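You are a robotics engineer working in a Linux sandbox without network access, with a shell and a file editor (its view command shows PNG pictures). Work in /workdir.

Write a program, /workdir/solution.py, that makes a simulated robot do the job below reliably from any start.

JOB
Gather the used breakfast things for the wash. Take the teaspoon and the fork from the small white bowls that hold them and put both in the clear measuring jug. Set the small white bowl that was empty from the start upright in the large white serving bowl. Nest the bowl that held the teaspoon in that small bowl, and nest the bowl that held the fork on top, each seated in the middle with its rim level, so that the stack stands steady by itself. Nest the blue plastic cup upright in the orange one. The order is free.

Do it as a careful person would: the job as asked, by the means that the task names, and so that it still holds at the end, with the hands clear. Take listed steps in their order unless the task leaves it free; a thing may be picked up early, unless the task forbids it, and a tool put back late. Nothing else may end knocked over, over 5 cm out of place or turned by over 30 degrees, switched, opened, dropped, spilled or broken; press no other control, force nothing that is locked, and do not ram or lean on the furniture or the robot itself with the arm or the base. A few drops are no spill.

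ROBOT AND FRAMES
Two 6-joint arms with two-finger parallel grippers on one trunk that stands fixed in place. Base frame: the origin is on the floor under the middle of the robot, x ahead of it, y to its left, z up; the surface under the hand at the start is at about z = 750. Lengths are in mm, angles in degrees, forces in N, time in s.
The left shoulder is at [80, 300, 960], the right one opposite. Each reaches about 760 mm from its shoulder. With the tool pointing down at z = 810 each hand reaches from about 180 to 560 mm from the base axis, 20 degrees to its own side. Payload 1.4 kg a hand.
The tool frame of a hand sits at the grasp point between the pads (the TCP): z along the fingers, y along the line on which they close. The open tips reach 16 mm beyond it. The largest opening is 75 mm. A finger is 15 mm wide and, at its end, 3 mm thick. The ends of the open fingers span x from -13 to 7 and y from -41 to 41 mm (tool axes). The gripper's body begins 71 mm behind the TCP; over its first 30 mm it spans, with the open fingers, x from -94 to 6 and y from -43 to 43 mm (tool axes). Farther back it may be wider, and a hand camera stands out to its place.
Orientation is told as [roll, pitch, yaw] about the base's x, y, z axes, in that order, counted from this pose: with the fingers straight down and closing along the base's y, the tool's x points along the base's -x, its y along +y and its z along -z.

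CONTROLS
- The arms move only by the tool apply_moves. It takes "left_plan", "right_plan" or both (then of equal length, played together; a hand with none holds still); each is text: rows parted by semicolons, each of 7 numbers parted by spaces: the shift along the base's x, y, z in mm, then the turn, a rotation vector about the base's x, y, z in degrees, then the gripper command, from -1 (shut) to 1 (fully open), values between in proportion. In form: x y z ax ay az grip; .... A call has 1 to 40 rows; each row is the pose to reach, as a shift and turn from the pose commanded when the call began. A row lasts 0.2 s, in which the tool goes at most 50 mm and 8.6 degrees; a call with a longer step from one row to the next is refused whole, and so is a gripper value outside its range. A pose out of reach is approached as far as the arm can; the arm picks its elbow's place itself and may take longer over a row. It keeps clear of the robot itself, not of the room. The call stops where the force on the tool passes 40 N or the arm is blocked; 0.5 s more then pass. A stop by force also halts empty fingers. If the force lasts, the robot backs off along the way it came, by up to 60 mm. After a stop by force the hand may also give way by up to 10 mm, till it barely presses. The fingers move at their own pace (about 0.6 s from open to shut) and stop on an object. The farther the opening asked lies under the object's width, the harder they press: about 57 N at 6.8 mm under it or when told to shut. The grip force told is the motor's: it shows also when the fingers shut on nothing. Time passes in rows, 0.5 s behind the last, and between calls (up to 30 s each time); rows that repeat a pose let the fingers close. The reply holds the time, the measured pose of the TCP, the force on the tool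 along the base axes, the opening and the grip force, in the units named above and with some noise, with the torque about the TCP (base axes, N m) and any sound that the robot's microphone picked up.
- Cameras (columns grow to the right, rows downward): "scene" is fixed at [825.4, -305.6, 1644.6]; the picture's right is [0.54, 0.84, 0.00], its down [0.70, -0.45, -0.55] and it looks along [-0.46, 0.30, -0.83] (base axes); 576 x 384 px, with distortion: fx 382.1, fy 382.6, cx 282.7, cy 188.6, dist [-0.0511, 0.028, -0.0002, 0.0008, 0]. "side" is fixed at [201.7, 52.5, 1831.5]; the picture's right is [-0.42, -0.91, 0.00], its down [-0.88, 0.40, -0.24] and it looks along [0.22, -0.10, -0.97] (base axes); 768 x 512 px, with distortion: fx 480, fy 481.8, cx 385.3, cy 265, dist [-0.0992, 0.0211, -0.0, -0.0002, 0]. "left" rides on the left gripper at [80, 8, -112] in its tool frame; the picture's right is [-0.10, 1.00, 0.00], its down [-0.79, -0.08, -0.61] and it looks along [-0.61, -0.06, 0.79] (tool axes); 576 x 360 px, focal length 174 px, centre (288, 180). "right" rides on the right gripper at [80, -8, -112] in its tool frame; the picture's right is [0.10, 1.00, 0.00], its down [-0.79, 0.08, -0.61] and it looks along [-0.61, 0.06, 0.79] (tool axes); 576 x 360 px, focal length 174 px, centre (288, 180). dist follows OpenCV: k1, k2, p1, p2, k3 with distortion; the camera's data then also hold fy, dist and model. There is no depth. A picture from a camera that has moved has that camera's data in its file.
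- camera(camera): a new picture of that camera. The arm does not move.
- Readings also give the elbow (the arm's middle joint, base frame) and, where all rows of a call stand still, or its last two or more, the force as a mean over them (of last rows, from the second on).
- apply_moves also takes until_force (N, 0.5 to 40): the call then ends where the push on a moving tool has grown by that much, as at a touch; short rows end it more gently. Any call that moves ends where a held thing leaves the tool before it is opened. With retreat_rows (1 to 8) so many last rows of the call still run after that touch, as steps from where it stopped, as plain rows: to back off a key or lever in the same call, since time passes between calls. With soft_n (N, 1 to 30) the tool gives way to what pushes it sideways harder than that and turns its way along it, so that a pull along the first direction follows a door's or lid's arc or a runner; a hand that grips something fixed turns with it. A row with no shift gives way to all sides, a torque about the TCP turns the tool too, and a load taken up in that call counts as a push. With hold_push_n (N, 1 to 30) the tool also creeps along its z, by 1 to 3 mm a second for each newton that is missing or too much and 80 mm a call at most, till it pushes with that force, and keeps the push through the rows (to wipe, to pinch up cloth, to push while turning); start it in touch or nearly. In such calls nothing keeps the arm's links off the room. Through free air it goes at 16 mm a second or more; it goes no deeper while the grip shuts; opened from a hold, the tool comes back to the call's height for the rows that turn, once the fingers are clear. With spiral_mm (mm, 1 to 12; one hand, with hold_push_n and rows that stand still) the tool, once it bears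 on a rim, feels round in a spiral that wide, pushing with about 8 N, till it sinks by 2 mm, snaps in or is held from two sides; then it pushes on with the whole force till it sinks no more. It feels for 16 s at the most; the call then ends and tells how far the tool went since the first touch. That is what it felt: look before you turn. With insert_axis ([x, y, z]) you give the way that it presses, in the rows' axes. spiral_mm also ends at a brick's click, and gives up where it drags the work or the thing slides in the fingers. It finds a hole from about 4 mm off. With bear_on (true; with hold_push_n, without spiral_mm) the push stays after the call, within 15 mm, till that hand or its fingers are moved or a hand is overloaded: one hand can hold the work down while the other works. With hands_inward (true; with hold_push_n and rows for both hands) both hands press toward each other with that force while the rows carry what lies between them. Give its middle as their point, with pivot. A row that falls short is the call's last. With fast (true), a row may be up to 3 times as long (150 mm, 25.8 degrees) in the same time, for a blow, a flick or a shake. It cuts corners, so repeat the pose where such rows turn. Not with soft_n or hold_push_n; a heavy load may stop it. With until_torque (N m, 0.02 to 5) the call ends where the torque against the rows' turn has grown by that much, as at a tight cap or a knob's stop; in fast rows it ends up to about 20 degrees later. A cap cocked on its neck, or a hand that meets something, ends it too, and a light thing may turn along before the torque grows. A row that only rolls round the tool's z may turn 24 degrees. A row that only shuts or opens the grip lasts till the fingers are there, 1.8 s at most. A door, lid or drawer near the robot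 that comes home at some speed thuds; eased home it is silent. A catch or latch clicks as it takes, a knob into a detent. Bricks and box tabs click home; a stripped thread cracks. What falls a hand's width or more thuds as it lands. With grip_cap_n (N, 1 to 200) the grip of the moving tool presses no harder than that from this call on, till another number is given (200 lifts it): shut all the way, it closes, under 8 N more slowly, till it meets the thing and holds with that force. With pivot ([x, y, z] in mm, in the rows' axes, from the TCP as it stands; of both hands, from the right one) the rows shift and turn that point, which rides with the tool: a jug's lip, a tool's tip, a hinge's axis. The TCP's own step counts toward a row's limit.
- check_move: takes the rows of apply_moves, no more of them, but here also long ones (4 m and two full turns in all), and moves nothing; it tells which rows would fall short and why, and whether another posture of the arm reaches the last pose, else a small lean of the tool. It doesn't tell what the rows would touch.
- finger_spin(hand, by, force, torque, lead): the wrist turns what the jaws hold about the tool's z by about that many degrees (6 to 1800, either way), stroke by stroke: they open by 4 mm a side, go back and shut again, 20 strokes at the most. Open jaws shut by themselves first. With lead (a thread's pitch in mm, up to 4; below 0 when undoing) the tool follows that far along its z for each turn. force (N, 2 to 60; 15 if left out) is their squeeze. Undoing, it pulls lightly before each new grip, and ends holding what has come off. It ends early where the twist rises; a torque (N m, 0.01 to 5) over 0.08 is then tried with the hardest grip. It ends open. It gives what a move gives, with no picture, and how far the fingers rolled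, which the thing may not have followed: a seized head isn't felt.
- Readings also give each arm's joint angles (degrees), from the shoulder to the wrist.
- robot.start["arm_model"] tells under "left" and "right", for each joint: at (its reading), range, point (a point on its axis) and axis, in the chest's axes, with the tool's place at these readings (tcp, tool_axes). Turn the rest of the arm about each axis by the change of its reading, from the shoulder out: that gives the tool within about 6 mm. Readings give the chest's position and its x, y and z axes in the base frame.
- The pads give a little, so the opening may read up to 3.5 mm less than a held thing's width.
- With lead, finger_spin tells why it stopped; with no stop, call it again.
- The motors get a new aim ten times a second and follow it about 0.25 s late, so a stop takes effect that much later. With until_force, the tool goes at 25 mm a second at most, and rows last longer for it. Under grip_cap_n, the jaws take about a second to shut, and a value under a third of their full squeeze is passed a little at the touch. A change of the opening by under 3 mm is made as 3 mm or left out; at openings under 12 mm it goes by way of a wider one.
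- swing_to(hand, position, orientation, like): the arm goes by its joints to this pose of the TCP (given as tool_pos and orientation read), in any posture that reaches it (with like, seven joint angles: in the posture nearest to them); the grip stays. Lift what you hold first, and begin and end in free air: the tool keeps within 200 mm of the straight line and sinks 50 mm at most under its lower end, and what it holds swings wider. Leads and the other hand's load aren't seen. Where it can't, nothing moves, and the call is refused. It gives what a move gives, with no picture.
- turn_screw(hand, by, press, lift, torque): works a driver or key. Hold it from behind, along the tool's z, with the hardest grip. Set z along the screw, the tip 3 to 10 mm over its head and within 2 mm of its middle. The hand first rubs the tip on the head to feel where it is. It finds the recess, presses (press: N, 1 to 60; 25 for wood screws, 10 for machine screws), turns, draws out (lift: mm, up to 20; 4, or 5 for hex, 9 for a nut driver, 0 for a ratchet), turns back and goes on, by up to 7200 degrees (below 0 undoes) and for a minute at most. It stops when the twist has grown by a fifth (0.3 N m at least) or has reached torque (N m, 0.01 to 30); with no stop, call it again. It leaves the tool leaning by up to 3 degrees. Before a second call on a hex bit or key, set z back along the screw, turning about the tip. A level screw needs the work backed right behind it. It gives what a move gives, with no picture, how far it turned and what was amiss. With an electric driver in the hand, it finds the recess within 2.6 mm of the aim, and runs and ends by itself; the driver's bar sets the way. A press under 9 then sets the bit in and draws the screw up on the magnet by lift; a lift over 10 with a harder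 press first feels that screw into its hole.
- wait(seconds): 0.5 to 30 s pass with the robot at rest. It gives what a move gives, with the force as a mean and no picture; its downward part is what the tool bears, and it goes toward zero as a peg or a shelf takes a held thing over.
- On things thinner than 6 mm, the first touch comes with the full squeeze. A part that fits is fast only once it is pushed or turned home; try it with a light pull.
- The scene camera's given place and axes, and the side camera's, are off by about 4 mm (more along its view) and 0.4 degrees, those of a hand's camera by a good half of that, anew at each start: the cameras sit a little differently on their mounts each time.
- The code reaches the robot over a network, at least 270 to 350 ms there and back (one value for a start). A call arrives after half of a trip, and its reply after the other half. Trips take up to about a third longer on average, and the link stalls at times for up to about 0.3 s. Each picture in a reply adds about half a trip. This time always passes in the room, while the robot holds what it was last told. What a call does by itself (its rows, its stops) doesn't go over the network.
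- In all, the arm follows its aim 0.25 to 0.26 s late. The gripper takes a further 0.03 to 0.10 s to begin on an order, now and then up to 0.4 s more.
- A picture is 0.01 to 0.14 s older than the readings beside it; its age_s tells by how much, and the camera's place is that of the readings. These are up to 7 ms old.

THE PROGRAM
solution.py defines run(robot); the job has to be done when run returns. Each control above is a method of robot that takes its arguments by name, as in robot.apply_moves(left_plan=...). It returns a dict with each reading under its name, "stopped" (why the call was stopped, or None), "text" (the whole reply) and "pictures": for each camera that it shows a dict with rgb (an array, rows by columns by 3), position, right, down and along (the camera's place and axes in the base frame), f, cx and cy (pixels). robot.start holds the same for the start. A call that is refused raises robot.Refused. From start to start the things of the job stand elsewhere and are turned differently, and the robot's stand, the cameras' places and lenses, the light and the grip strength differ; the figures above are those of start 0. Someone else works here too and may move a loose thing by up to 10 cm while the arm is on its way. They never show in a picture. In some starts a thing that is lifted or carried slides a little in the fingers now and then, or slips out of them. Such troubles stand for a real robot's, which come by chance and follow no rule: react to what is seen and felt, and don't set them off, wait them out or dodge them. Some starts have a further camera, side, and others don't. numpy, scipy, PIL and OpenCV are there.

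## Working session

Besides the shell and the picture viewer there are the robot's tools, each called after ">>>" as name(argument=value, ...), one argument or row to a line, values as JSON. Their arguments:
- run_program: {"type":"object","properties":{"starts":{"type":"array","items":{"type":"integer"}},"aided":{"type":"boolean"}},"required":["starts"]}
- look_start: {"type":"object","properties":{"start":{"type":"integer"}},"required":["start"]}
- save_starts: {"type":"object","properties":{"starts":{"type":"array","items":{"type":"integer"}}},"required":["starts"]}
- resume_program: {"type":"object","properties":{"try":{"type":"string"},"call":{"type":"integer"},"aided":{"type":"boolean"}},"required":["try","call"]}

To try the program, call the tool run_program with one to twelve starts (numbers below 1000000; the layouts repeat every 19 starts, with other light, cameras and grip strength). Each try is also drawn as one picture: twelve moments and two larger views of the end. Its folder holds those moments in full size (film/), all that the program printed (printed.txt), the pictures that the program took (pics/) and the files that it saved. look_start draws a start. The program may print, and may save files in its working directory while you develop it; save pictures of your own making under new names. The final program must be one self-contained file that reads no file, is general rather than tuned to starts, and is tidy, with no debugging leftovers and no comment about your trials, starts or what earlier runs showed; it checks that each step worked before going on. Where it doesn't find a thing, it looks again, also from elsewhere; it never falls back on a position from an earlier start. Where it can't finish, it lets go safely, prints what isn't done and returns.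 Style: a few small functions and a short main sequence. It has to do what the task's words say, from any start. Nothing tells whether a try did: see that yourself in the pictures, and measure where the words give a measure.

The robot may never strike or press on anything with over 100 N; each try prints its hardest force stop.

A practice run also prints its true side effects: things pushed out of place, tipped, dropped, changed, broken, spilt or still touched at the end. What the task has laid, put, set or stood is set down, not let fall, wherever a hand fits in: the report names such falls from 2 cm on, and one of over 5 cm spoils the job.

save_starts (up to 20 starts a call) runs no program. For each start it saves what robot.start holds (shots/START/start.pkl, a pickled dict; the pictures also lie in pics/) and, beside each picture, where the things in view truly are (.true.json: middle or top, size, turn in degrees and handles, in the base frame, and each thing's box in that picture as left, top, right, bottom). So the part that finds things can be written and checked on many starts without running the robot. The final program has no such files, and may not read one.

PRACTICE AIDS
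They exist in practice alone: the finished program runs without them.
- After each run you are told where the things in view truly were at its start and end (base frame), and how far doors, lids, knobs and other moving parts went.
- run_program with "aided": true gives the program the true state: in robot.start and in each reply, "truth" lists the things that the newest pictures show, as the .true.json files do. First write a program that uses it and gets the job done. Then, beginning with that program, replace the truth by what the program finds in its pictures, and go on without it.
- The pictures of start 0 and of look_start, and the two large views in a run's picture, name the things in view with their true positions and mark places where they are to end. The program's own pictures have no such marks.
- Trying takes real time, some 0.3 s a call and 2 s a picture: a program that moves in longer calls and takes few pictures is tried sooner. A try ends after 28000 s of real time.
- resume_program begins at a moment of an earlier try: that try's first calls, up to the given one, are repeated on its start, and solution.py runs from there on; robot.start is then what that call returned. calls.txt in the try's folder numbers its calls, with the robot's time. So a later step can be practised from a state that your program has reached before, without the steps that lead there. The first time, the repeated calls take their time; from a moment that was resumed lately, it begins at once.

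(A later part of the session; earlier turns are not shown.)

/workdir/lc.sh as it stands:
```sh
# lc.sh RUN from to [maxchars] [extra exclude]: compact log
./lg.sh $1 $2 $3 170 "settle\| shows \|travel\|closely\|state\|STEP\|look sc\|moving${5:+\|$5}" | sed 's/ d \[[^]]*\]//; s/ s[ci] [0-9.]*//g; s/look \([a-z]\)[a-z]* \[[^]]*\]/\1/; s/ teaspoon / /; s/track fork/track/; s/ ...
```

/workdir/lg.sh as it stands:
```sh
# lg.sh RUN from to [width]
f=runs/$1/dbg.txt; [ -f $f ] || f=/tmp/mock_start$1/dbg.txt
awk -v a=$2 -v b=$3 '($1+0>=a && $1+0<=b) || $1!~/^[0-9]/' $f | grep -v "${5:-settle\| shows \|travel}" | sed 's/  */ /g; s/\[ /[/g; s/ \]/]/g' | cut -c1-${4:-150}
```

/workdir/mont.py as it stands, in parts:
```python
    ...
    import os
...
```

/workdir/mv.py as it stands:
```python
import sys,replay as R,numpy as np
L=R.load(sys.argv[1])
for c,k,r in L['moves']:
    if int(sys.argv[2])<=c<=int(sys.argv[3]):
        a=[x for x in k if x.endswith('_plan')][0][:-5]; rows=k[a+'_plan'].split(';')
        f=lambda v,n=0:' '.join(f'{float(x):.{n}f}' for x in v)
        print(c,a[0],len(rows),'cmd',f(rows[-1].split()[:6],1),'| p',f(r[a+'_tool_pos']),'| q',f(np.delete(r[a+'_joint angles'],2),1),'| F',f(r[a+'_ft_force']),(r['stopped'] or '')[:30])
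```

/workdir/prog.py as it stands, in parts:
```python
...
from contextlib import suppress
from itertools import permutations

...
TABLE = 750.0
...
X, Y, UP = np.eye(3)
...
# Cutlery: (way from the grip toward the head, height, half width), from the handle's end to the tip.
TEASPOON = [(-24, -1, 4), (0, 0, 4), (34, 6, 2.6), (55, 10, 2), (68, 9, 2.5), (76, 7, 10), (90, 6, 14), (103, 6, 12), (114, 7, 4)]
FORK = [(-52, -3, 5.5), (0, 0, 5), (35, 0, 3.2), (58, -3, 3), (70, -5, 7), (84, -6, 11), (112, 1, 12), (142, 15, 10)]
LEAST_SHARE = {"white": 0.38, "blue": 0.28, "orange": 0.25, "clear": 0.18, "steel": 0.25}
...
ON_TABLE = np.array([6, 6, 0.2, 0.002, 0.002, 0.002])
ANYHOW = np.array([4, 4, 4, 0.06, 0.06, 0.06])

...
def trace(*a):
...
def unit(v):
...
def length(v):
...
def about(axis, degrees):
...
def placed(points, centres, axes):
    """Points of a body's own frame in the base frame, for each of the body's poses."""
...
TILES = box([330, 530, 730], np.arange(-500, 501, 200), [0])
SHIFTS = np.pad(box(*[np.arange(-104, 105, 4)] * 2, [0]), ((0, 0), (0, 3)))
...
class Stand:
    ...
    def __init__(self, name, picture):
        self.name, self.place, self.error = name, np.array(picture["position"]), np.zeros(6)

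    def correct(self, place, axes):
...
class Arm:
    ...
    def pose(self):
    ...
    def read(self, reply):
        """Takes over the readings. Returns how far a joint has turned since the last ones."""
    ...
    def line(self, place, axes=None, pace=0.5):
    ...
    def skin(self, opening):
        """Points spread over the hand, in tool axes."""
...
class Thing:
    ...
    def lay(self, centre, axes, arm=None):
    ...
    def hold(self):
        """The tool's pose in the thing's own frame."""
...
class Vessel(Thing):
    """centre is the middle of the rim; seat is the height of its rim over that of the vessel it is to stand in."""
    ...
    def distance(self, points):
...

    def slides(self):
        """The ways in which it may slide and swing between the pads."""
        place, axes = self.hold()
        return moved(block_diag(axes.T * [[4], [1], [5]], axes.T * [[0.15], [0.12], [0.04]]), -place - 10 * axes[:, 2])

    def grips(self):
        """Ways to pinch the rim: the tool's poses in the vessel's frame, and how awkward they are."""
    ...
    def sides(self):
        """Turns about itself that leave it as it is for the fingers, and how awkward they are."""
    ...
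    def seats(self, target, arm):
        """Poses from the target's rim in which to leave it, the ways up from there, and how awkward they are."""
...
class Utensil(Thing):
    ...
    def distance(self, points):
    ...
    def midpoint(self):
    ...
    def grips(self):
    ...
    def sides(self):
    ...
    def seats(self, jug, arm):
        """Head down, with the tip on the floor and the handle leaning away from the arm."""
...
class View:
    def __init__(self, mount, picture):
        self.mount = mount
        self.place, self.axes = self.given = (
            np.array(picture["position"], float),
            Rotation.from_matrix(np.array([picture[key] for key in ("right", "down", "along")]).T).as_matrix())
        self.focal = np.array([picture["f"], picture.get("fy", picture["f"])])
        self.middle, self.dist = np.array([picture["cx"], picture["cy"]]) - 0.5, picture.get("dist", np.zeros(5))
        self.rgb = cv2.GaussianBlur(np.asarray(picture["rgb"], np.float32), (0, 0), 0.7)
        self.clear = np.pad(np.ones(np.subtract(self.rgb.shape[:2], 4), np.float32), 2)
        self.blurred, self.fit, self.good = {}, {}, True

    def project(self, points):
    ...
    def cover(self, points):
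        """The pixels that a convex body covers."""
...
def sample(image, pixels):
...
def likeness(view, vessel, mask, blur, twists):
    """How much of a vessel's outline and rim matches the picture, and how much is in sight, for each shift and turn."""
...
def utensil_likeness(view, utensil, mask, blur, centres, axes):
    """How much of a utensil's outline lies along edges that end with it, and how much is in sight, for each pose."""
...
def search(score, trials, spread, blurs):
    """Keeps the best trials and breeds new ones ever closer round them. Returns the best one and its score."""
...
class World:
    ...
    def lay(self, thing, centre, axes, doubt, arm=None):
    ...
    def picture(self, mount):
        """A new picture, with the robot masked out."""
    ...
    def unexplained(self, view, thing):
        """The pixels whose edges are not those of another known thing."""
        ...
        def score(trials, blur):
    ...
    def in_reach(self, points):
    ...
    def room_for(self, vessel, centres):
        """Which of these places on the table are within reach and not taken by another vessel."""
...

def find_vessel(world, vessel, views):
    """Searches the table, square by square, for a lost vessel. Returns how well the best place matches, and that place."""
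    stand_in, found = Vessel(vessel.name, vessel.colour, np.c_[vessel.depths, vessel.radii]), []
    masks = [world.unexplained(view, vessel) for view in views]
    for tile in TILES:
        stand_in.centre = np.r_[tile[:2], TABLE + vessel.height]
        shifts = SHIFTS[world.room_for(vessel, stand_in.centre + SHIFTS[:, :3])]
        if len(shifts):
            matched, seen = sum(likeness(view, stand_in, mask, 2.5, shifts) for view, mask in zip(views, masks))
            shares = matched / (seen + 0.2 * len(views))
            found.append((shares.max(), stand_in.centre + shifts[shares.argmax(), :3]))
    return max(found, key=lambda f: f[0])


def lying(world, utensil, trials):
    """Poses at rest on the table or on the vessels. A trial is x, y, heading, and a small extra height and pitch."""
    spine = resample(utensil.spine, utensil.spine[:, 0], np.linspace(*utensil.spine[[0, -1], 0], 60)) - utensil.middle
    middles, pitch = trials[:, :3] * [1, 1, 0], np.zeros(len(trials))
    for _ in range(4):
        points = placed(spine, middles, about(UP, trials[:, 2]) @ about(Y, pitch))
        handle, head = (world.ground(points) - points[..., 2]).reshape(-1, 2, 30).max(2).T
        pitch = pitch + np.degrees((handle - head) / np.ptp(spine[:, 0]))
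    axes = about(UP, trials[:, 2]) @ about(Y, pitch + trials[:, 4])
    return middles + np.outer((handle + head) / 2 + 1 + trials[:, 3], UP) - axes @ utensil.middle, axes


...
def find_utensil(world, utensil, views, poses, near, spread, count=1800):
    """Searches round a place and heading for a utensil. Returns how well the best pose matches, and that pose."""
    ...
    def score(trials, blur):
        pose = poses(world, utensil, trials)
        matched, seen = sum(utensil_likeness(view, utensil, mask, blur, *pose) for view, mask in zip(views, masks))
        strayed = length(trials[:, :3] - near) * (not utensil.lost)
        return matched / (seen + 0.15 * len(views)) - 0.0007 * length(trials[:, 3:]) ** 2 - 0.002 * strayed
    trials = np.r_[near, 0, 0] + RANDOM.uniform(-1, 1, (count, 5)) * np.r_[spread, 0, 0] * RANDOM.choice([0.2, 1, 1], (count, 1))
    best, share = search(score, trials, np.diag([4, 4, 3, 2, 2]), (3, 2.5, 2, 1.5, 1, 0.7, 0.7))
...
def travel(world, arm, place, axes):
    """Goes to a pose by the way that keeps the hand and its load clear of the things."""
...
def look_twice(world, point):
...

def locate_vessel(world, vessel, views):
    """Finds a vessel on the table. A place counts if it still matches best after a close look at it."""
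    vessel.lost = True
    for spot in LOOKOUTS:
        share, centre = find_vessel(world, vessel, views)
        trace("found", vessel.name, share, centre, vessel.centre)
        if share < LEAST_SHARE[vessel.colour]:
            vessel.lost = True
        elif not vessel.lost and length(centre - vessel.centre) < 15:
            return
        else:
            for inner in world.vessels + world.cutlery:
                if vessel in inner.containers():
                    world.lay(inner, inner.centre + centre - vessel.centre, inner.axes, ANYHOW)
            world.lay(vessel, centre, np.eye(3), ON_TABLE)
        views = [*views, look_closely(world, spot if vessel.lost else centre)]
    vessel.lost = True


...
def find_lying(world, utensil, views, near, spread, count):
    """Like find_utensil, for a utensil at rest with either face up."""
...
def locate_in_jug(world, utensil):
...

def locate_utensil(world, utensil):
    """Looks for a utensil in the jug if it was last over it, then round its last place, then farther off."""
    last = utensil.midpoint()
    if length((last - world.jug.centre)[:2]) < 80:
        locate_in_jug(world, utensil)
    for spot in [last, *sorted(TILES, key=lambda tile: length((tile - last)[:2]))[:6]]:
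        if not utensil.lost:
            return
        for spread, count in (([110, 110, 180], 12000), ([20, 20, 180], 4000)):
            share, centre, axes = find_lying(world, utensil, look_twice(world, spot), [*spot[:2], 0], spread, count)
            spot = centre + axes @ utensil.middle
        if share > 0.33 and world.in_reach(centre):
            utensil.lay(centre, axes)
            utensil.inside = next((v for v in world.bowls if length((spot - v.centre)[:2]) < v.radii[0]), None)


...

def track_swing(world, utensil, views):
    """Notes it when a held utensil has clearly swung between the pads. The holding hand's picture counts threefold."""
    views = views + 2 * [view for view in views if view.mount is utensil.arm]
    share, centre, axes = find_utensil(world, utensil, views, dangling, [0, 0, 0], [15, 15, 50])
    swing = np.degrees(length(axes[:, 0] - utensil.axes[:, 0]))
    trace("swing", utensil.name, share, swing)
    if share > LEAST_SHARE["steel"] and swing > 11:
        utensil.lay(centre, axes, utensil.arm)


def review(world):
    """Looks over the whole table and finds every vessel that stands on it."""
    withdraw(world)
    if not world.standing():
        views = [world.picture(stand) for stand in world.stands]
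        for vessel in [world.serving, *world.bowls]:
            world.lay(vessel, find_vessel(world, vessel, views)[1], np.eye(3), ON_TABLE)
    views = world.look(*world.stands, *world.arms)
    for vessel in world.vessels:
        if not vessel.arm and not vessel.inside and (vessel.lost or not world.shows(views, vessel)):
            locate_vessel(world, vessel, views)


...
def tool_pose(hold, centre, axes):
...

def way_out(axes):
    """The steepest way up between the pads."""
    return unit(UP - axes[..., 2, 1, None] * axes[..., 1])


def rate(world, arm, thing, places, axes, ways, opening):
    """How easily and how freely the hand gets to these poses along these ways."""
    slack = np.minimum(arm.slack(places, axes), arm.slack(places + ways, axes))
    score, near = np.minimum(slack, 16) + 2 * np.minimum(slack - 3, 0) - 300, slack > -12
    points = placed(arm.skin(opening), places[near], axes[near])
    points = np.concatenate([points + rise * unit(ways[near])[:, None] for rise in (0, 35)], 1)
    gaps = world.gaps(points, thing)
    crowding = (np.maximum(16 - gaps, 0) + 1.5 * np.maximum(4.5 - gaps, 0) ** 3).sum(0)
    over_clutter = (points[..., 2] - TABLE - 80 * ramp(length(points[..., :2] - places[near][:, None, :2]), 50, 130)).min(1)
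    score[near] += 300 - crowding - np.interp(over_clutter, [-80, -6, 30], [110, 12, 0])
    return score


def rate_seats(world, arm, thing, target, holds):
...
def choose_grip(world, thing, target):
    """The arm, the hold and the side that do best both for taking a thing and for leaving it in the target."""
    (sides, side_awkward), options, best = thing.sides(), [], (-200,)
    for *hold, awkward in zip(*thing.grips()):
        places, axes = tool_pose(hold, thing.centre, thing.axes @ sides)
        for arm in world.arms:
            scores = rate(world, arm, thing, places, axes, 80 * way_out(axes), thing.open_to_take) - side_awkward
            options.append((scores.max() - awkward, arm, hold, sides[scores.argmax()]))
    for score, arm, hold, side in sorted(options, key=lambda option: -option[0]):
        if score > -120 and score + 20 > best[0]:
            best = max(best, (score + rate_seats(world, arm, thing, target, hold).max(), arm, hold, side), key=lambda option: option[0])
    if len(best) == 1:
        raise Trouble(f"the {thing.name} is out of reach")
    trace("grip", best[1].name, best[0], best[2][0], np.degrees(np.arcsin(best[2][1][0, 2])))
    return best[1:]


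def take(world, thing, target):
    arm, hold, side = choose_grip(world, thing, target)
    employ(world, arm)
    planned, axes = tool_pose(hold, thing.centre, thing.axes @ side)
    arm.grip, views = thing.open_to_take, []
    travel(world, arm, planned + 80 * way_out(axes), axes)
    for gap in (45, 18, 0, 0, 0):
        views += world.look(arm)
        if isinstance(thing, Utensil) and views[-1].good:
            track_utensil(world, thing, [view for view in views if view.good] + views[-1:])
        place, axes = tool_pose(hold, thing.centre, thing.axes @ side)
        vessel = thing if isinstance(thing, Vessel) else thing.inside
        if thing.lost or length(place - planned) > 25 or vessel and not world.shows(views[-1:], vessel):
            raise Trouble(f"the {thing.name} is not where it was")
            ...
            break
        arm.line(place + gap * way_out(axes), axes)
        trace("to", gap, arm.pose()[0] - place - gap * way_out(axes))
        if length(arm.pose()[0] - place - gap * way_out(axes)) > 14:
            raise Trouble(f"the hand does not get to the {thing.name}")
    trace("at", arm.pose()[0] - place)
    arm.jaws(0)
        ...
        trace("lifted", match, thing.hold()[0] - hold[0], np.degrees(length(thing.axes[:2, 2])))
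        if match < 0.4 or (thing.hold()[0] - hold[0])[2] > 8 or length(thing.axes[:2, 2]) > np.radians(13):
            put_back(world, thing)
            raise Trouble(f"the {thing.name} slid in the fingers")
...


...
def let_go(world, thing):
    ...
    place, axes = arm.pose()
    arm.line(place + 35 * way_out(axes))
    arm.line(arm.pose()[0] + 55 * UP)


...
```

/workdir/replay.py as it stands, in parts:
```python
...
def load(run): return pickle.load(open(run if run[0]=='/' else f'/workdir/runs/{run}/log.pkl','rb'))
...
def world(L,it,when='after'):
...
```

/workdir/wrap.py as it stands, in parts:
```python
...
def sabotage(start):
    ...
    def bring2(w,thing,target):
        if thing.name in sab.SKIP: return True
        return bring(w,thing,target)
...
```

```bash
cd /workdir; cat > an46.py <<'E'
from replay import *
import sys,re
for run in ('027_start48','026_start40','026_start46','026_start44','026_start49','026_start41'):
    L=load(run); call=int(re.search(r'(\d+) state teaspoon',open(f'runs/{run}/dbg.txt').read())[1])
    it=min((it for it in L['items'] if len(it['views'])>2),key=lambda it:abs(it['call']-call)); w,views=world(L,it)
    u=w.cutlery[0]; bowl=u.inside
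    print(run,it['call'],u.centre-bowl.centre, np.degrees(np.arcsin(u.axes[2,0])).round(1))
    out=[]; sides,aw=u.sides()
    for k,(*hold,awk) in enumerate(zip(*u.grips())):
      if k%5>2 or k//5 in(5,6): continue
      best=[]
      for arm in w.arms:
        p,ax=P.tool_pose(hold,u.centre,u.axes)
        gap=bowl.distance(P.placed(arm.skin(26),p,ax)).min()
        ps,axs=P.tool_pose(hold,u.centre,u.axes@sides)
        sc=(P.rate(w,arm,u,ps,axs,80*P.way_out(axs),26)-aw).max()-awk; s2=P.rate_seats(w,arm,u,w.jug,hold).max()
        best.append((sc+s2,f"a{[-12,0,8,16,24,32,45][k//5]} l{[0,8,18][k%5]} {arm.name[0]} g{gap:.0f} {sc:.0f}{s2:+.0f}"))
      out.append(max(best))
    print('  ',' | '.join(o[1] for o in sorted(out)[::-1][:9]))
E
OMP_NUM_THREADS=1 python3 an46.py
```

```text
027_start48 120 [-0.3 43.8 -9.7] 2.0
   a8 l0 r g4 -1-15 | a16 l8 r g7 -15-9 | a16 l18 r g13 -9-15 | a8 l8 r g11 -0-31 | a0 l0 r g5 4-39 | a8 l18 r g15 4-56 | a0 l8 r g13 6-66 | a0 l18 r g17 8-70 | a24 l18 r g11 -56-8
026_start40 112 [ -0.2  43.6 -11.5] 3.1
   a16 l0 l g3 -12-26 | a8 l0 l g4 -8-35 | a16 l8 l g5 -10-44 | a0 l0 l g5 -8-56 | a24 l8 l g1 -34-34 | a8 l8 r g9 -17-60 | a8 l18 r g14 -10-68 | a0 l8 r g12 -2-80 | a24 l18 l g10 -14-71
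026_start46 109 [-1.  43.5 -9.5] 1.7
   a8 l0 r g4 3-13 | a16 l18 r g13 -1-13 | a16 l8 r g8 -10-5 | a8 l8 r g11 3-19 | a16 l0 r g4 -20+1 | a24 l18 r g11 -23-5 | a0 l0 r g5 5-37 | a8 l18 r g15 6-56 | a0 l8 r g13 10-64
026_start44 109 [ -0.2  44.1 -10.1] 1.6
   a8 l0 r g3 -2-9 | a8 l8 r g10 -1-18 | a16 l8 r g7 -19-4 | a16 l18 r g12 -10-14 | a8 l18 r g14 4-33 | a0 l0 r g5 4-34 | a0 l8 r g12 5-61 | a0 l18 r g17 8-67 | a24 l18 r g11 -63+1
026_start49 109 [-0.  43.8 -9.2] -0.4
   a8 l0 r g4 -8-29 | a16 l8 r g9 -19-27 | a0 l0 r g6 4-70 | a8 l8 r g12 -3-66 | a16 l18 r g13 -9-64 | a8 l18 r g16 2-78 | a0 l8 r g13 7-85 | a16 l0 l g3 -60-26 | a24 l18 r g12 -48-47
026_start41 109 [-0.6 43.6 -8.9] 2.3
   a16 l0 l g4 -14-17 | a8 l0 l g4 -13-21 | a24 l0 l g2 -29-9 | a24 l8 l g4 -18-21 | a16 l8 l g8 -15-29 | a8 l8 l g11 -17-46 | a24 l18 l g11 -19-50 | a16 l18 l g13 -16-59 | a0 l0 r g5 -2-76
```

```bash
cd /workdir; python3 - <<'E'
s=open('prog.py').read()
s=s.replace("TEASPOON = [(-24, -1, 4), (0, 0, 4), (34, 6, 2.6), (55, 10, 2), (68, 9, 2.5), (76, 7, 10), (90, 6, 14), (103, 6, 12), (114, 7, 4)]",
"TEASPOON = [(-29, -2, 4), (-5, -1, 4), (29, 5, 2.6), (50, 9, 2), (63, 8, 2.5), (71, 6, 10), (85, 5, 14), (98, 5, 12), (109, 6, 4)]")
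s=s.replace("FORK = [(-52, -3, 5.5), (0, 0, 5), (35, 0, 3.2), (58, -3, 3), (70, -5, 7), (84, -6, 11), (112, 1, 12), (142, 15, 10)]",
"FORK = [(-64, -3, 5.5), (-12, 0, 5), (23, 0, 3.2), (46, -3, 3), (58, -5, 7), (72, -6, 11), (100, 1, 12), (130, 15, 10)]")
open('prog.py','w').write(s)
E
cat > an49.py <<'E'
from replay import *
import sys,re,glob
for d in sorted(glob.glob('runs/02[56]_start*'))[int(sys.argv[1])::2]:
  run=d.split('/')[1]; L=load(run); out=[]
  for k,n,sh in ((1,'fork',[12,0,0]),(0,'teaspoon',[5,0,1])):
    call=int(re.search(r'(\d+) state '+n,open(f'runs/{run}/dbg.txt').read())[1])
    it=min((it for it in L['items'] if len(it['views'])>2),key=lambda it:abs(it['call']-call)); w,views=world(L,it)
    for u,s in zip(w.cutlery,([5,0,1],[12,0,0])):
        if not u.lost: u.lay(u.centre+u.axes@s,u.axes)
    u=w.cutlery[k]; arm,hold,side=P.choose_grip(w,u,w.jug)
    p,ax=P.tool_pose(hold,u.centre,u.axes@side); gap=u.inside.distance(P.placed(arm.skin(26),p,ax)).min()
    sc=P.rate_seats(w,arm,u,w.jug,hold); b=sc.argmax(); off,sax,_,_=u.seats(w.jug,arm); p,ax=P.tool_pose(hold,w.jug.centre+off[b],sax[b])
    out.append(f"{n[0]} {arm.name[0]} l{hold[0][0]:.0f} a{np.degrees(np.arcsin(hold[1][0,2])):.0f} gap{gap:.0f} h{[16,25,38,52][b%4]} jgap{w.jug.distance(P.placed(arm.skin(20),p,ax)).min():.0f} sc{sc[b]:.0f}")
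  print(run,' | '.join(out),flush=True)
E
(OMP_NUM_THREADS=1 python3 an49.py 0 > a.txt 2>&1 &  OMP_NUM_THREADS=1 python3 an49.py 1 > b.txt 2>&1; wait); sort a.txt b.txt; grep -h " seat " runs/02[56]_start*/dbg.txt | awk '$1<175 && $3>35 {printf "%d ", $3%4}'
```

```text
025_start18 f r l-1 a8 gap14 h16 jgap9 sc2 | t l l-2 a24 gap5 h25 jgap3 sc-20
025_start20 f r l-1 a16 gap15 h16 jgap11 sc4 | t r l0 a0 gap4 h38 jgap9 sc-72
025_start23 f r l-1 a16 gap12 h16 jgap12 sc12 | t l l-1 a16 gap5 h25 jgap7 sc-20
025_start24 f r l-1 a8 gap17 h16 jgap9 sc-1 | t l l-1 a16 gap7 h25 jgap3 sc-58
025_start31 f r l-2 a24 gap9 h16 jgap13 sc11 | t r l0 a0 gap8 h38 jgap9 sc-81
025_start33 f r l-1 a16 gap16 h16 jgap12 sc11 | t r l7 a8 gap8 h38 jgap3 sc-70
025_start36 f r l-1 a16 gap12 h16 jgap12 sc12 | t r l0 a0 gap8 h38 jgap4 sc-74
026_start36 f r l-1 a16 gap12 h16 jgap12 sc12 | t r l0 a0 gap9 h38 jgap4 sc-74
026_start40 f r l-2 a24 gap10 h16 jgap15 sc19 | t l l-1 a16 gap4 h25 jgap3 sc-35
026_start41 f r l-1 a16 gap11 h16 jgap12 sc12 | t l l-1 a16 gap7 h25 jgap7 sc-24
026_start44 f r l-2 a24 gap12 h16 jgap15 sc19 | t r l7 a8 gap9 h25 jgap6 sc-15
026_start46 f r l-1 a16 gap11 h16 jgap12 sc12 | t r l-1 a8 gap6 h25 jgap7 sc-18
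026_start49 f r l-1 a16 gap12 h16 jgap12 sc12 | t r l7 a16 gap7 h25 jgap2 sc-52
0 1 0 2 0 1 0 1 0 1 0 1 0 1 0 1 0 1 0 1 0 0 0 0 0 1 
```

```bash
cd /workdir; python3 - <<'E'
s=open('prog.py').read()
s=s.replace("TEASPOON = [(-29, -2, 4), (-5, -1, 4), (29, 5, 2.6), (50, 9, 2), (63, 8, 2.5), (71, 6, 10), (85, 5, 14), (98, 5, 12), (109, 6, 4)]",
"TEASPOON = [(-26, -1, 4), (-2, 0, 4), (32, 6, 2.6), (53, 10, 2), (66, 9, 2.5), (74, 7, 10), (88, 6, 14), (101, 6, 12), (112, 7, 4)]")
open('prog.py','w').write(s)
E
grep -n "measu\[" runs/027_start43/dbg.txt | cut -c1-160 | head -8; ./lc.sh 027_start43 60 112 1500
```

```text
3:5       T teasp[430,79,814] y-90 t0 z807 measu[642,-40,822] y-2 t0 z750 fork[450,-130,828] y-90 t1 z815 cerea[430,290,784] y-90 t0 z750 servi[650,300,800] y-9
23:17       T measu[634,-70,822] y-2 t0 z750
61 to 0 [-0.4 -1. 0.4];62 track 0.56 [452 -92.1 816] [-0. 0.1 1.] -2.2;62 at [-0.4 -1. -0.7];67 seat 316 4.1;70 T fork[625,-60,1018] y-161 t74 z920;72 T fork[625,-61,1018] y-161 t74 z920;72 swing fork 0.41 0.47;75 T fork[624,-65,998] y-161 t74 z901;76 off 144 [-1.3 0.4 -6.];79 T fork[624,-66,960] y-161 t75 z862;80 off 96.0 [-0.8 1.4 4.5];83 T fork[623,-67,908] y-164 t75 z810;84 off 48.0 [-1. 1.2 -0.1];87 T fork[623,-69,880] y-161 t75 z782;88 T fork[623,-70,880] y-161 t75 z782;88 off 20.8 [1.2 -1. -1.4];91 T fork[620,-71,860] y-161 t75 z763;92 off 0.00 [-1.2 -0.3 0.];102 T fork[629,-65,835] y-155 t61 z745;110 in jug fork 0.32 [659 -60.4 870];
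```

```bash
cd /workdir; ./lg.sh 027_start43 5 26 150 "shows" | cut -c1-150; python3 mv.py 027_start43 8 17
```

```text
5 T teasp[430,79,814] y-90 t0 z807 measu[642,-40,822] y-2 t0 z750 fork[450,-130,828] y-90 t1 z815 cerea[430,290,784] y-90 t0 z750 servi[650,300,800] y
8 look sc 0.90 le 0.91 ri 0.97
8 found blue cup 0.59 [582. -248. 850.] [0. 0. 0.]
8 closely 20 260
8 travel [0. 0. 0.] 95.3 0.00
11 T plast[706,-166,800] y70 t0 z750
11 look ri [553. -249.9 949.2] d [-2.2 -0.5 0.5] o 75.0 0.89
11 found blue cup 0.57 [582. -248. 850.] [582.8 -247. 850.]
11 found orange cup 0.37 [706. -172. 850.] [0. 0. 0.]
11 closely 40 280
11 travel [0. 0. 0.] 83.0 0.00
14 look ri [617.5 -189.2 944.8] d [-1.8 0.1 -0.3] o 75.0 0.84
14 found orange cup 0.37 [706. -176. 850.] [708. -174.6 850.]
14 found jug 0.28 [626. -48. 895.] [0. 0. 0.]
14 closely 35 280
14 travel [0. 0. 40.] 49.3 0.00
17 T measu[634,-70,822] y-2 t0 z750
17 look ri [556.5 -78.1 957.5] d [-0.2 -0.5 -0.7] o 75.0 0.77
17 found jug 0.22 [626. -48. 895.] [623.4 -48.3 895.]
17 closely 5 260
17 travel [0. 0. 0.] 55.8 0.00
19 travel [0. 0. 0.] 97.8 0.00
22 look le [436.1 271.3 943.6] d [-3.5 -3.1 -4.6] o 75.0 0.91
22 closely 5 260
22 travel [0. 0. 0.] 79.3 0.00
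25 look le [442.4 283.5 955.5] d [0.3 -1.9 -0.4] o 75.0 0.77
25 cutlery teaspoon 0.18 [406. 244. 789.3]
25 cutlery fork 0.18 [444.6 242.8 820.1]
25 closely 10 260
25 travel [0. 0. 0.] 89.5 0.00
9 r 13 cmd 275.5 108.8 -118.0 -3.6 10.0 -16.1 | p 553 -241 952 | q 7.0 47.0 44.5 69.5 89.8 -2.6 | F -13 -2 -5 
10 r 1 cmd 0.0 0.0 0.0 0.0 0.0 0.0 | p 553 -241 952 | q 7.0 47.1 44.3 69.6 89.8 -2.6 | F -6 -1 -2 
12 r 5 cmd 67.2 60.9 8.6 3.1 -21.7 5.9 | p 620 -181 947 | q 12.4 44.1 56.9 40.1 90.6 -2.9 | F -4 -1 -2 
13 r 1 cmd 0.0 0.0 0.0 0.0 0.0 0.0 | p 620 -181 947 | q 12.4 44.1 56.9 40.1 90.5 -2.9 | F 1 -0 -1 
15 r 7 cmd -62.0 112.6 10.1 -0.0 4.6 12.8 | p 559 -70 961 | q 24.8 41.9 55.9 46.9 89.4 -2.8 | F 10 4 3 
16 r 1 cmd 0.0 0.0 0.0 0.0 0.0 0.0 | p 559 -69 961 | q 24.9 41.9 55.9 46.9 89.4 -2.8 | F 7 3 2 
```

```bash
cd /workdir; python3 - <<'E'
s=open('prog.py').read()
def rep(a,b):
    global s
    assert s.count(a)==1,(s.count(a),a); s=s.replace(a,b)
rep('''        self.name, self.place, self.error = name, np.array(picture["position"]), np.zeros(6)
''','''        self.name, self.place, self.error, self.first_rgb = name, np.array(picture["position"]), np.zeros(6), None
''')
rep('''        self.blurred, self.fit, self.good = {}, {}, True
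''','''        self.blurred, self.fit, self.good, self.changed = {}, {}, True, 0 * self.clear
''')
rep('''        strayed = length(trials[:, :3] - near) * (not utensil.lost)
        return matched / (seen + 0.15 * len(views)) - 0.0007 * length(trials[:, 3:]) ** 2 - 0.002 * strayed
''','''        new = np.max([sample(view.changed, view.project(placed(utensil.spine[::2], *pose))).mean(1) for view in views], 0)
        strayed = length(trials[:, :3] - near) * (not utensil.lost)
        return matched / (seen + 0.15 * len(views)) + 0.3 * new - 0.0007 * length(trials[:, 3:]) ** 2 - 0.002 * strayed
''')
a=s.index('def locate_utensil('); b=s.index('def track_swing(')
s=s[:a]+'''def mark_changes(view, utensil):
    """Marks where a fixed camera's picture differs from its first one, and where the utensil was last."""
    differs = length(cv2.GaussianBlur(np.log((view.rgb + 10) / (view.mount.first_rgb + 10)), (0, 0), 1)) > 0.1
    view.changed = np.maximum(differs * view.clear, view.cover(placed(utensil.margin, utensil.centre, utensil.axes)))
    return view


def locate_utensil(world, utensil, views):
    """Looks for a utensil in the jug if it was last over it, then where the table has changed, then all round."""
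    last, overview = utensil.midpoint(), [mark_changes(view, utensil) for view in views if view.mount in world.stands]
    if length((last - world.jug.centre)[:2]) < 80:
        locate_in_jug(world, utensil)
    for spot in [last, *sorted(TILES, key=lambda tile: length((tile - last)[:2]))[:4]]:
        if not utensil.lost:
            return
        _, centre, axes = find_utensil(world, utensil, overview, lying, [*spot[:2], 0], [170, 170, 180], 15000)
        trace("overview", _, centre)
        for spread, count in (([50, 50, 180], 6000), ([15, 15, 180], 3000)):
            spot = centre + axes @ utensil.middle
            share, centre, axes = find_lying(world, utensil, overview + look_twice(world, spot), [*spot[:2], 0], spread, count)
        if share > 0.45 and world.in_reach(centre):
            utensil.lay(centre, axes)
            utensil.inside = next((v for v in world.bowls if length((spot - v.centre)[:2]) < v.radii[0]), None)


def track_utensil(world, utensil, views):
    """Follows a utensil that lies near where it is thought to be. It is lost if the last view doesn't show it there."""
    near = [*utensil.midpoint()[:2], np.degrees(np.arctan2(*utensil.axes[1::-1, 0]))]
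    share, centre, axes = find_utensil(world, utensil, views, lying, near, [30, 30, 25])
    matched, seen = utensil_likeness(views[-1], utensil, world.unexplained(views[-1], utensil), 0.7, centre[None], axes[None])[:, 0]
    trace("track", utensil.name, share, matched / (seen + 0.15), centre, centre - utensil.centre, np.degrees(np.arcsin(axes[2, 0])))
    utensil.lost = matched / (seen + 0.15) < 0.22
    if not utensil.lost:
        utensil.lay(centre, axes)


'''+s[b:]
rep('''        views = [world.picture(stand) for stand in world.stands]
        for vessel in [world.serving''','''        views = [world.picture(stand) for stand in world.stands]
        for view in views:
            view.mount.first_rgb = view.rgb
        for vessel in [world.serving''')
rep('''            locate_vessel(world, vessel, views)


def survey''','''            locate_vessel(world, vessel, views)
    return views


def survey''')
rep('''    review(world)
    if thing.lost and isinstance(thing, Utensil):
        locate_utensil(world, thing)
''','''    views = review(world)
    if thing.lost and isinstance(thing, Utensil):
        locate_utensil(world, thing, views)
''')
open('prog.py','w').write(s)
E
cat > an50.py <<'E'
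from replay import *
import time,sys
for run,call,k,close in (('027_start43',156,0,(159,162)),('027_start45',80,1,(83,86)),('027_start47',150,0,(153,156)),('027_start50',77,1,(95,98)),('027_start42',80,1,(83,86)),('027_start43',194,0,(197,200)))[int(sys.argv[1])::2]:
    L=load(run); near=lambda c,big:min((it for it in L['items'] if (len(it['views'])>2)==big),key=lambda it:abs(it['call']-c))
    first=world(L,L['items'][0])[1]; it=near(call,True); w,views=world(L,it); u=w.cutlery[k]
    for st,v in zip(w.stands,first): st.first_rgb=v.rgb
    ov=[P.mark_changes(v,u) for v in views if v.mount in w.stands]; last=u.midpoint()
    tr=[t for v in it['views'] for t in v['truth'] if t['name']==u.name][:1]
    print(run,it['call'],len(ov),u.lost,'last',last,'true',[(t['centre'],t['yaw'],t['tilt']) for t in tr])
    for rep in range(2):
        t0=time.time(); s,c,ax=P.find_utensil(w,u,ov,P.lying,[*last[:2],0],[170,170,180],15000); spot=c+ax@u.middle
        cl=[world(L,near(x,False))[1][0] for x in close]
        s2,c2,ax2=P.find_lying(w,u,ov+cl,[*spot[:2],0],[50,50,180],6000)
        print(f"   {s:.2f}",spot,f"{np.degrees(np.arctan2(-ax[1,0],-ax[0,0])):.0f} -> {s2:.2f}",c2+ax2@u.middle,f"{np.degrees(np.arctan2(-ax2[1,0],-ax2[0,0])):.0f} {time.time()-t0:.0f}s",flush=True)
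E
(OMP_NUM_THREADS=1 python3 an50.py 0 > a.txt 2>&1 &  OMP_NUM_THREADS=1 python3 an50.py 1 > b.txt 2>&1; wait); cat a.txt b.txt
```

```text
027_start43 156 1 True last [434.2  64.2 891.5] true [([437.0, 77.0, 807.0], -83.0, 38)]
   0.70 [442.3  70.5 804.1] 97 -> 0.68 [441.1  61.6 796.7] 103 18s
   0.71 [442.   70.2 803.7] 97 -> 0.68 [440.9  61.9 797.1] 104 18s
027_start47 150 1 True last [425.5 285.7 907.9] true [([421.0, 284.0, 807.0], -94.0, 66)]
   0.64 [321.3 474.  748.9] -97 -> 0.51 [315.7 443.8 759.1] 88 17s
   0.63 [316.  473.1 760.2] 81 -> 0.51 [315.9 443.5 760. ] 88 16s
027_start42 84 2 True last [ 276.  -171.4  905.2] true [([215.0, -170.0, 37.0], -57.0, 25)]
   0.61 [ 275.2 -197.2  753.7] 93 -> 0.62 [ 275.4 -195.9  752.5] -94 19s
   0.60 [ 275.3 -195.8  752.8] 93 -> 0.62 [ 275.2 -196.9  752.9] -94 19s
027_start45 80 2 True last [522.3 -54.  958.9] true [([529.0, -64.0, 761.0], -61.0, 0)]
   0.66 [527.3 -59.4 756.6] 118 -> 0.68 [528.3 -60.2 756. ] 119 21s
   0.66 [527.3 -59.1 756.3] 118 -> 0.68 [528.2 -60.5 756.2] 119 21s
027_start50 77 1 True last [ 654.9 -106.9 1022.1] true [([769.0, -13.0, 765.0], 128.0, 179)]
   0.61 [783.  -30.8 756.1] 133 -> 0.49 [775.8 -14.9 757.4] 128 17s
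   0.61 [783.3 -30.5 756.1] 133 -> 0.49 [775.3 -15.  758.2] 129 16s
027_start43 194 1 True last [440.   65.6 796.3] true [([437.0, 80.0, 806.0], -76.0, 18)]
   0.74 [441.7  72.2 804.3] 97 -> 0.79 [437.5  67.5 798.7] 103 17s
   0.74 [441.3  72.  803.8] 97 -> 0.80 [437.3  67.4 798.7] 103 17s
```

```bash
cd /workdir; cat > an51.py <<'E'
from replay import *
ims=[]
for run,call,k in (('027_start47',150,0),('027_start45',80,1),('027_start50',77,1)):
    L=load(run); near=lambda c,big:min((it for it in L['items'] if (len(it['views'])>2)==big),key=lambda it:abs(it['call']-c))
    first=world(L,L['items'][0])[1]; it=near(call,True); w,views=world(L,it); u=w.cutlery[k]
    for st,v in zip(w.stands,first): st.first_rgb=v.rgb
    for v in [P.mark_changes(v,u) for v in views if v.mount in w.stands]:
        im=np.uint8(np.clip(v.rgb[...,::-1],0,255)); im[v.clear<.5]=im[v.clear<.5]//2+np.uint8([100,0,0]); im[v.changed>.5]=(255,0,255); ims.append(cv2.resize(im,(750,500)))
cv2.imwrite('viz/diff.png',np.vstack([np.hstack(ims[:2]),np.hstack(ims[2:])]))
E
python3 an51.py
```

```text
(no output)
```

View /workdir/viz/diff.png

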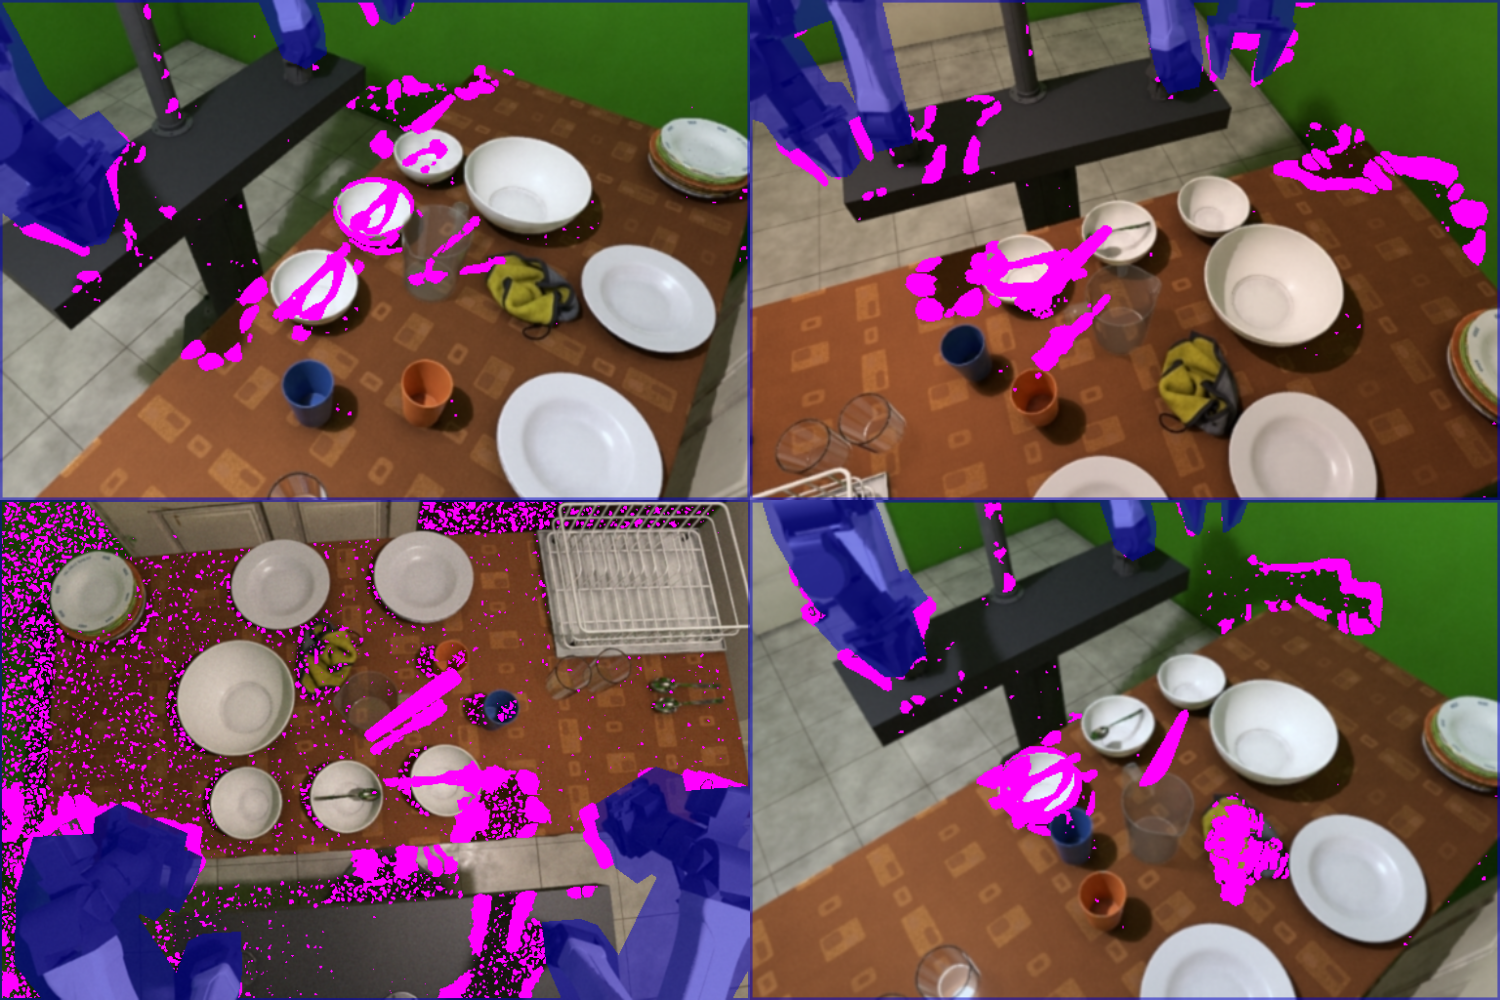

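```bash
cd /workdir; python3 - <<'E'
s=open('prog.py').read()
a=s.index('def mark_changes('); b=s.index('def locate_utensil(')
s=s[:a]+'''def mark_changes(view, utensil):
    """Marks where a fixed camera's picture differs from its first one, and where the utensil last lay in a bowl."""
    differs = length(cv2.GaussianBlur(np.log((view.rgb + 50) / (view.mount.first_rgb + 50)), (0, 0), 1)) > 0.08
    lay = view.cover(placed(utensil.margin, utensil.centre, utensil.axes)) * bool(utensil.inside)
    view.changed = np.maximum(differs * view.clear, lay)
    return view


'''+s[b:]
open('prog.py','w').write(s)
E
(OMP_NUM_THREADS=1 python3 an50.py 0 > a.txt 2>&1 &  OMP_NUM_THREADS=1 python3 an50.py 1 > b.txt 2>&1; wait); cat a.txt b.txt; python3 replay.py 027_start47 viz/r47.png 2 153 156
```

```text
027_start43 156 1 True last [434.2  64.2 891.5] true [([437.0, 77.0, 807.0], -83.0, 38)]
   0.70 [442.4  70.5 804.3] 97 -> 0.68 [440.9  61.9 796.9] 104 17s
   0.70 [442.3  70.3 803.9] 97 -> 0.68 [441.   61.7 796.5] 104 17s
027_start47 150 1 True last [425.5 285.7 907.9] true [([421.0, 284.0, 807.0], -94.0, 66)]
   0.49 [309.6 282.1 782.1] -37 -> 0.38 [313.3 271.3 782.9] -33 17s
   0.49 [410.4 280.4 797.7] 82 -> 0.60 [410.4 282.5 798.9] 78 17s
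027_start42 84 2 True last [ 276.  -171.4  905.2] true [([215.0, -170.0, 37.0], -57.0, 25)]
   0.51 [ 372.6 -273.7  791.9] -160 -> 0.42 [ 387.4 -258.   809.7] -159 20s
   0.51 [ 373.4 -273.5  791.5] -160 -> 0.42 [ 387.8 -258.   809.3] -159 19s
027_start45 80 2 True last [522.3 -54.  958.9] true [([529.0, -64.0, 761.0], -61.0, 0)]
   0.66 [527.2 -59.2 756.1] 118 -> 0.69 [528.2 -60.4 756.4] 119 20s
   0.66 [527.3 -59.2 756.3] 118 -> 0.68 [528.4 -60.3 756. ] 119 19s
027_start50 77 1 True last [ 654.9 -106.9 1022.1] true [([769.0, -13.0, 765.0], 128.0, 179)]
   0.61 [782.9 -30.2 755.4] 133 -> 0.49 [775.4 -14.8 758.1] 129 17s
   0.61 [782.9 -30.3 755.5] 133 -> 0.49 [775.5 -14.4 757.8] 128 16s
027_start43 194 1 True last [440.   65.6 796.3] true [([437.0, 80.0, 806.0], -76.0, 18)]
   0.74 [440.8  71.6 803. ] 97 -> 0.80 [437.3  67.4 798.9] 103 18s
   0.74 [441.5  71.9 804. ] 96 -> 0.80 [437.3  67.3 799.1] 103 17s
```

```bash
cd /workdir; python3 - <<'E'
s=open('prog.py').read()
def rep(a,b,n=1):
    global s
    assert s.count(a)==n,(s.count(a),a); s=s.replace(a,b)
rep('''ANYHOW = np.array''','''ON_ITS_SIDE = np.array([0.3, 6, 6, 0.1, 0.002, 0.002])
ANYHOW = np.array''')
rep('''    def slides(self):
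''','''    def rests(self):
        """The ways in which it may rest on the table: the rim's height, the axes and the doubt. A dropped cup may lie."""
        headings = np.arange(0, 360, 15) if self.home and self.height > 2 * self.radii[0] else []
        return [(self.height, np.eye(3), ON_TABLE)] + [(self.radii[0], about(UP, h) @ about(Y, 85.4), ON_ITS_SIDE) for h in headings]

    def slides(self):
''')
a=s.index('def find_vessel('); b=s.index('def lying(')
s=s[:a]+'''def find_vessel(world, vessel, views):
    """Searches the table, square by square, for a lost vessel. Returns how well the best pose matches, and that pose."""
    stand_in, found = Vessel(vessel.name, vessel.colour, np.c_[vessel.depths, vessel.radii]), []
    masks = [world.unexplained(view, vessel) for view in views]
    for tile, (height, axes, doubt) in product(TILES, vessel.rests()):
        stand_in.lay(np.r_[tile[:2], TABLE + height], axes)
        centres = stand_in.centre + SHIFTS[:, :3]
        shifts = SHIFTS[world.room_for(vessel, centres) & (doubt is ON_TABLE or length((centres - vessel.centre)[:, :2]) < 220)]
        if len(shifts):
            matched, seen = sum(likeness(view, stand_in, mask, 2.5, shifts) for view, mask in zip(views, masks))
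            shares = matched / (seen + 0.2 * len(views))
            found.append((shares.max(), stand_in.centre + shifts[shares.argmax(), :3], axes, doubt))
    return max(found, key=lambda f: f[0])


'''+s[b:]
rep('from itertools import permutations','from itertools import permutations, product')
rep('''        share, centre = find_vessel(world, vessel, views)
        trace("found", vessel.name, share, centre, vessel.centre)
''','''        share, centre, axes, doubt = find_vessel(world, vessel, views)
        trace("found", vessel.name, share, centre, axes[:, 2], vessel.centre)
''')
rep('''            world.lay(vessel, centre, np.eye(3), ON_TABLE)
        views = [*views''','''            world.lay(vessel, centre, axes, doubt)
        views = [*views''')
rep('''            world.lay(vessel, find_vessel(world, vessel, views)[1], np.eye(3), ON_TABLE)
''','''            world.lay(vessel, *find_vessel(world, vessel, views)[1:])
''')
rep('''def way_out(axes):
    """The steepest way up between the pads."""
    return unit(UP - axes[..., 2, 1, None] * axes[..., 1])
''','''def way_out(axes, thing=None):
    """The way between the pads that leads up, and out of a vessel's mouth."""
    up = UP + thing.axes[:, 2] if isinstance(thing, Vessel) else UP
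    return unit(up - (axes[..., 1] @ up)[..., None] * axes[..., 1])
''')
rep('80 * way_out(axes), thing.open_to_take','80 * way_out(axes, thing), thing.open_to_take')
rep('''    arm.grip, views = thing.open_to_take, []
    travel(world, arm, planned + 80 * way_out(axes), axes)
''','''    arm.grip, way, views = thing.open_to_take, way_out(axes, thing), []
    travel(world, arm, planned + 80 * way, axes)
''')
rep('''        arm.line(place + gap * way_out(axes), axes)
        trace("to", gap, arm.pose()[0] - place - gap * way_out(axes))
        if length(arm.pose()[0] - place - gap * way_out(axes)) > 14:
''','''        arm.line(place + gap * way, axes)
        trace("to", gap, arm.pose()[0] - place - gap * way)
        if length(arm.pose()[0] - place - gap * way) > 14:
''')
rep('''    arm.line(place + 35 * way_out(axes))
    arm.line(arm.pose()[0] + 55 * UP)
''','''    arm.line(place + 35 * way_out(axes, thing))
    arm.line(arm.pose()[0] + 55 * UP)
''')
rep('''        if match < 0.4 or (thing.hold()[0] - hold[0])[2] > 8 or length(thing.axes[:2, 2]) > np.radians(13):
''','''        if match < 0.4 or (thing.hold()[0] - hold[0])[2] > 8 or length(thing.axes[:, 2] - thing.home[1][:, 2]) > np.radians(13):
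''')
rep('''    score[near] += 300 - crowding - np.interp(over_clutter, [-80, -6, 30], [110, 12, 0])
''','''    in_table = np.maximum(TABLE - 12 - points[..., 2].min(1), 0)
    score[near] += 300 - crowding - np.interp(over_clutter, [-80, -6, 30], [110, 12, 0]) - 20 * in_table
''')
open('prog.py','w').write(s)
E
cat > sab.py <<'E'
SKIP=[]
SAB={51:[('blue cup',20,40,110,0)],
52:[('blue cup',0,0,90,0)],
53:[('teaspoon',0,210,70,0),('blue cup',-30,-30,120,0)],
54:[('fork',20,-110,110,10)],
55:[('teaspoon',90,100,120,30)],
56:[('fork',0,0,60,0)]}
E
cat > /tmp/t.py <<'E'
import sys; sys.path.insert(0,'/workdir')
from replay import *
import time
L=load('026_start44'); it=[it for it in L['items'] if len(it['views'])>2][1]; w,views=world(L,it)
w.blue.home=(w.blue.centre,w.blue.axes); w.blue.lost=True
t=time.time(); print(P.find_vessel(w,w.blue,views)[:3],time.time()-t)
for h in (0,90,180,270):
    w.lay(w.blue,np.array([520,-400,786.3]),P.about(P.UP,float(h))@P.about(P.Y,85.4),P.ON_ITS_SIDE)
    P.trace=print
    try: P.choose_grip(w,w.blue,w.orange)
    except P.Trouble as e: print(e)
E
OMP_NUM_THREADS=1 python3 /tmp/t.py
```

```text
(0.6150203555744426, array([ 630., -448.,  850.]), array([[1., 0., 0.],
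       [0., 1., 0.],
       [0., 0., 1.]])) 7.612053871154785
the blue cup is out of reach
grip right -38.295801369862644 [35.8 -0.7 -4.1] -2.79352376712605
grip right -100.37271866366791 [36.  -2.5 -2.3] -3.343305171812608
grip right -39.18330884886912 [35.8  0.7 -4.1] -2.79352376712605
```

```bash
cd /workdir; python3 - <<'E'
w=open('wrap.py').read()
w=w.replace("if thing.name in sab.SKIP: return True","if thing.name in sab.SKIP or (getattr(sab,'ONLY',0) and start in sab.SAB and thing.name not in [e[0] for e in sab.SAB[start]]): return True")
open('wrap.py','w').write(w)
E
echo "ONLY=1" >> sab.py
```

```text
(no output)
```

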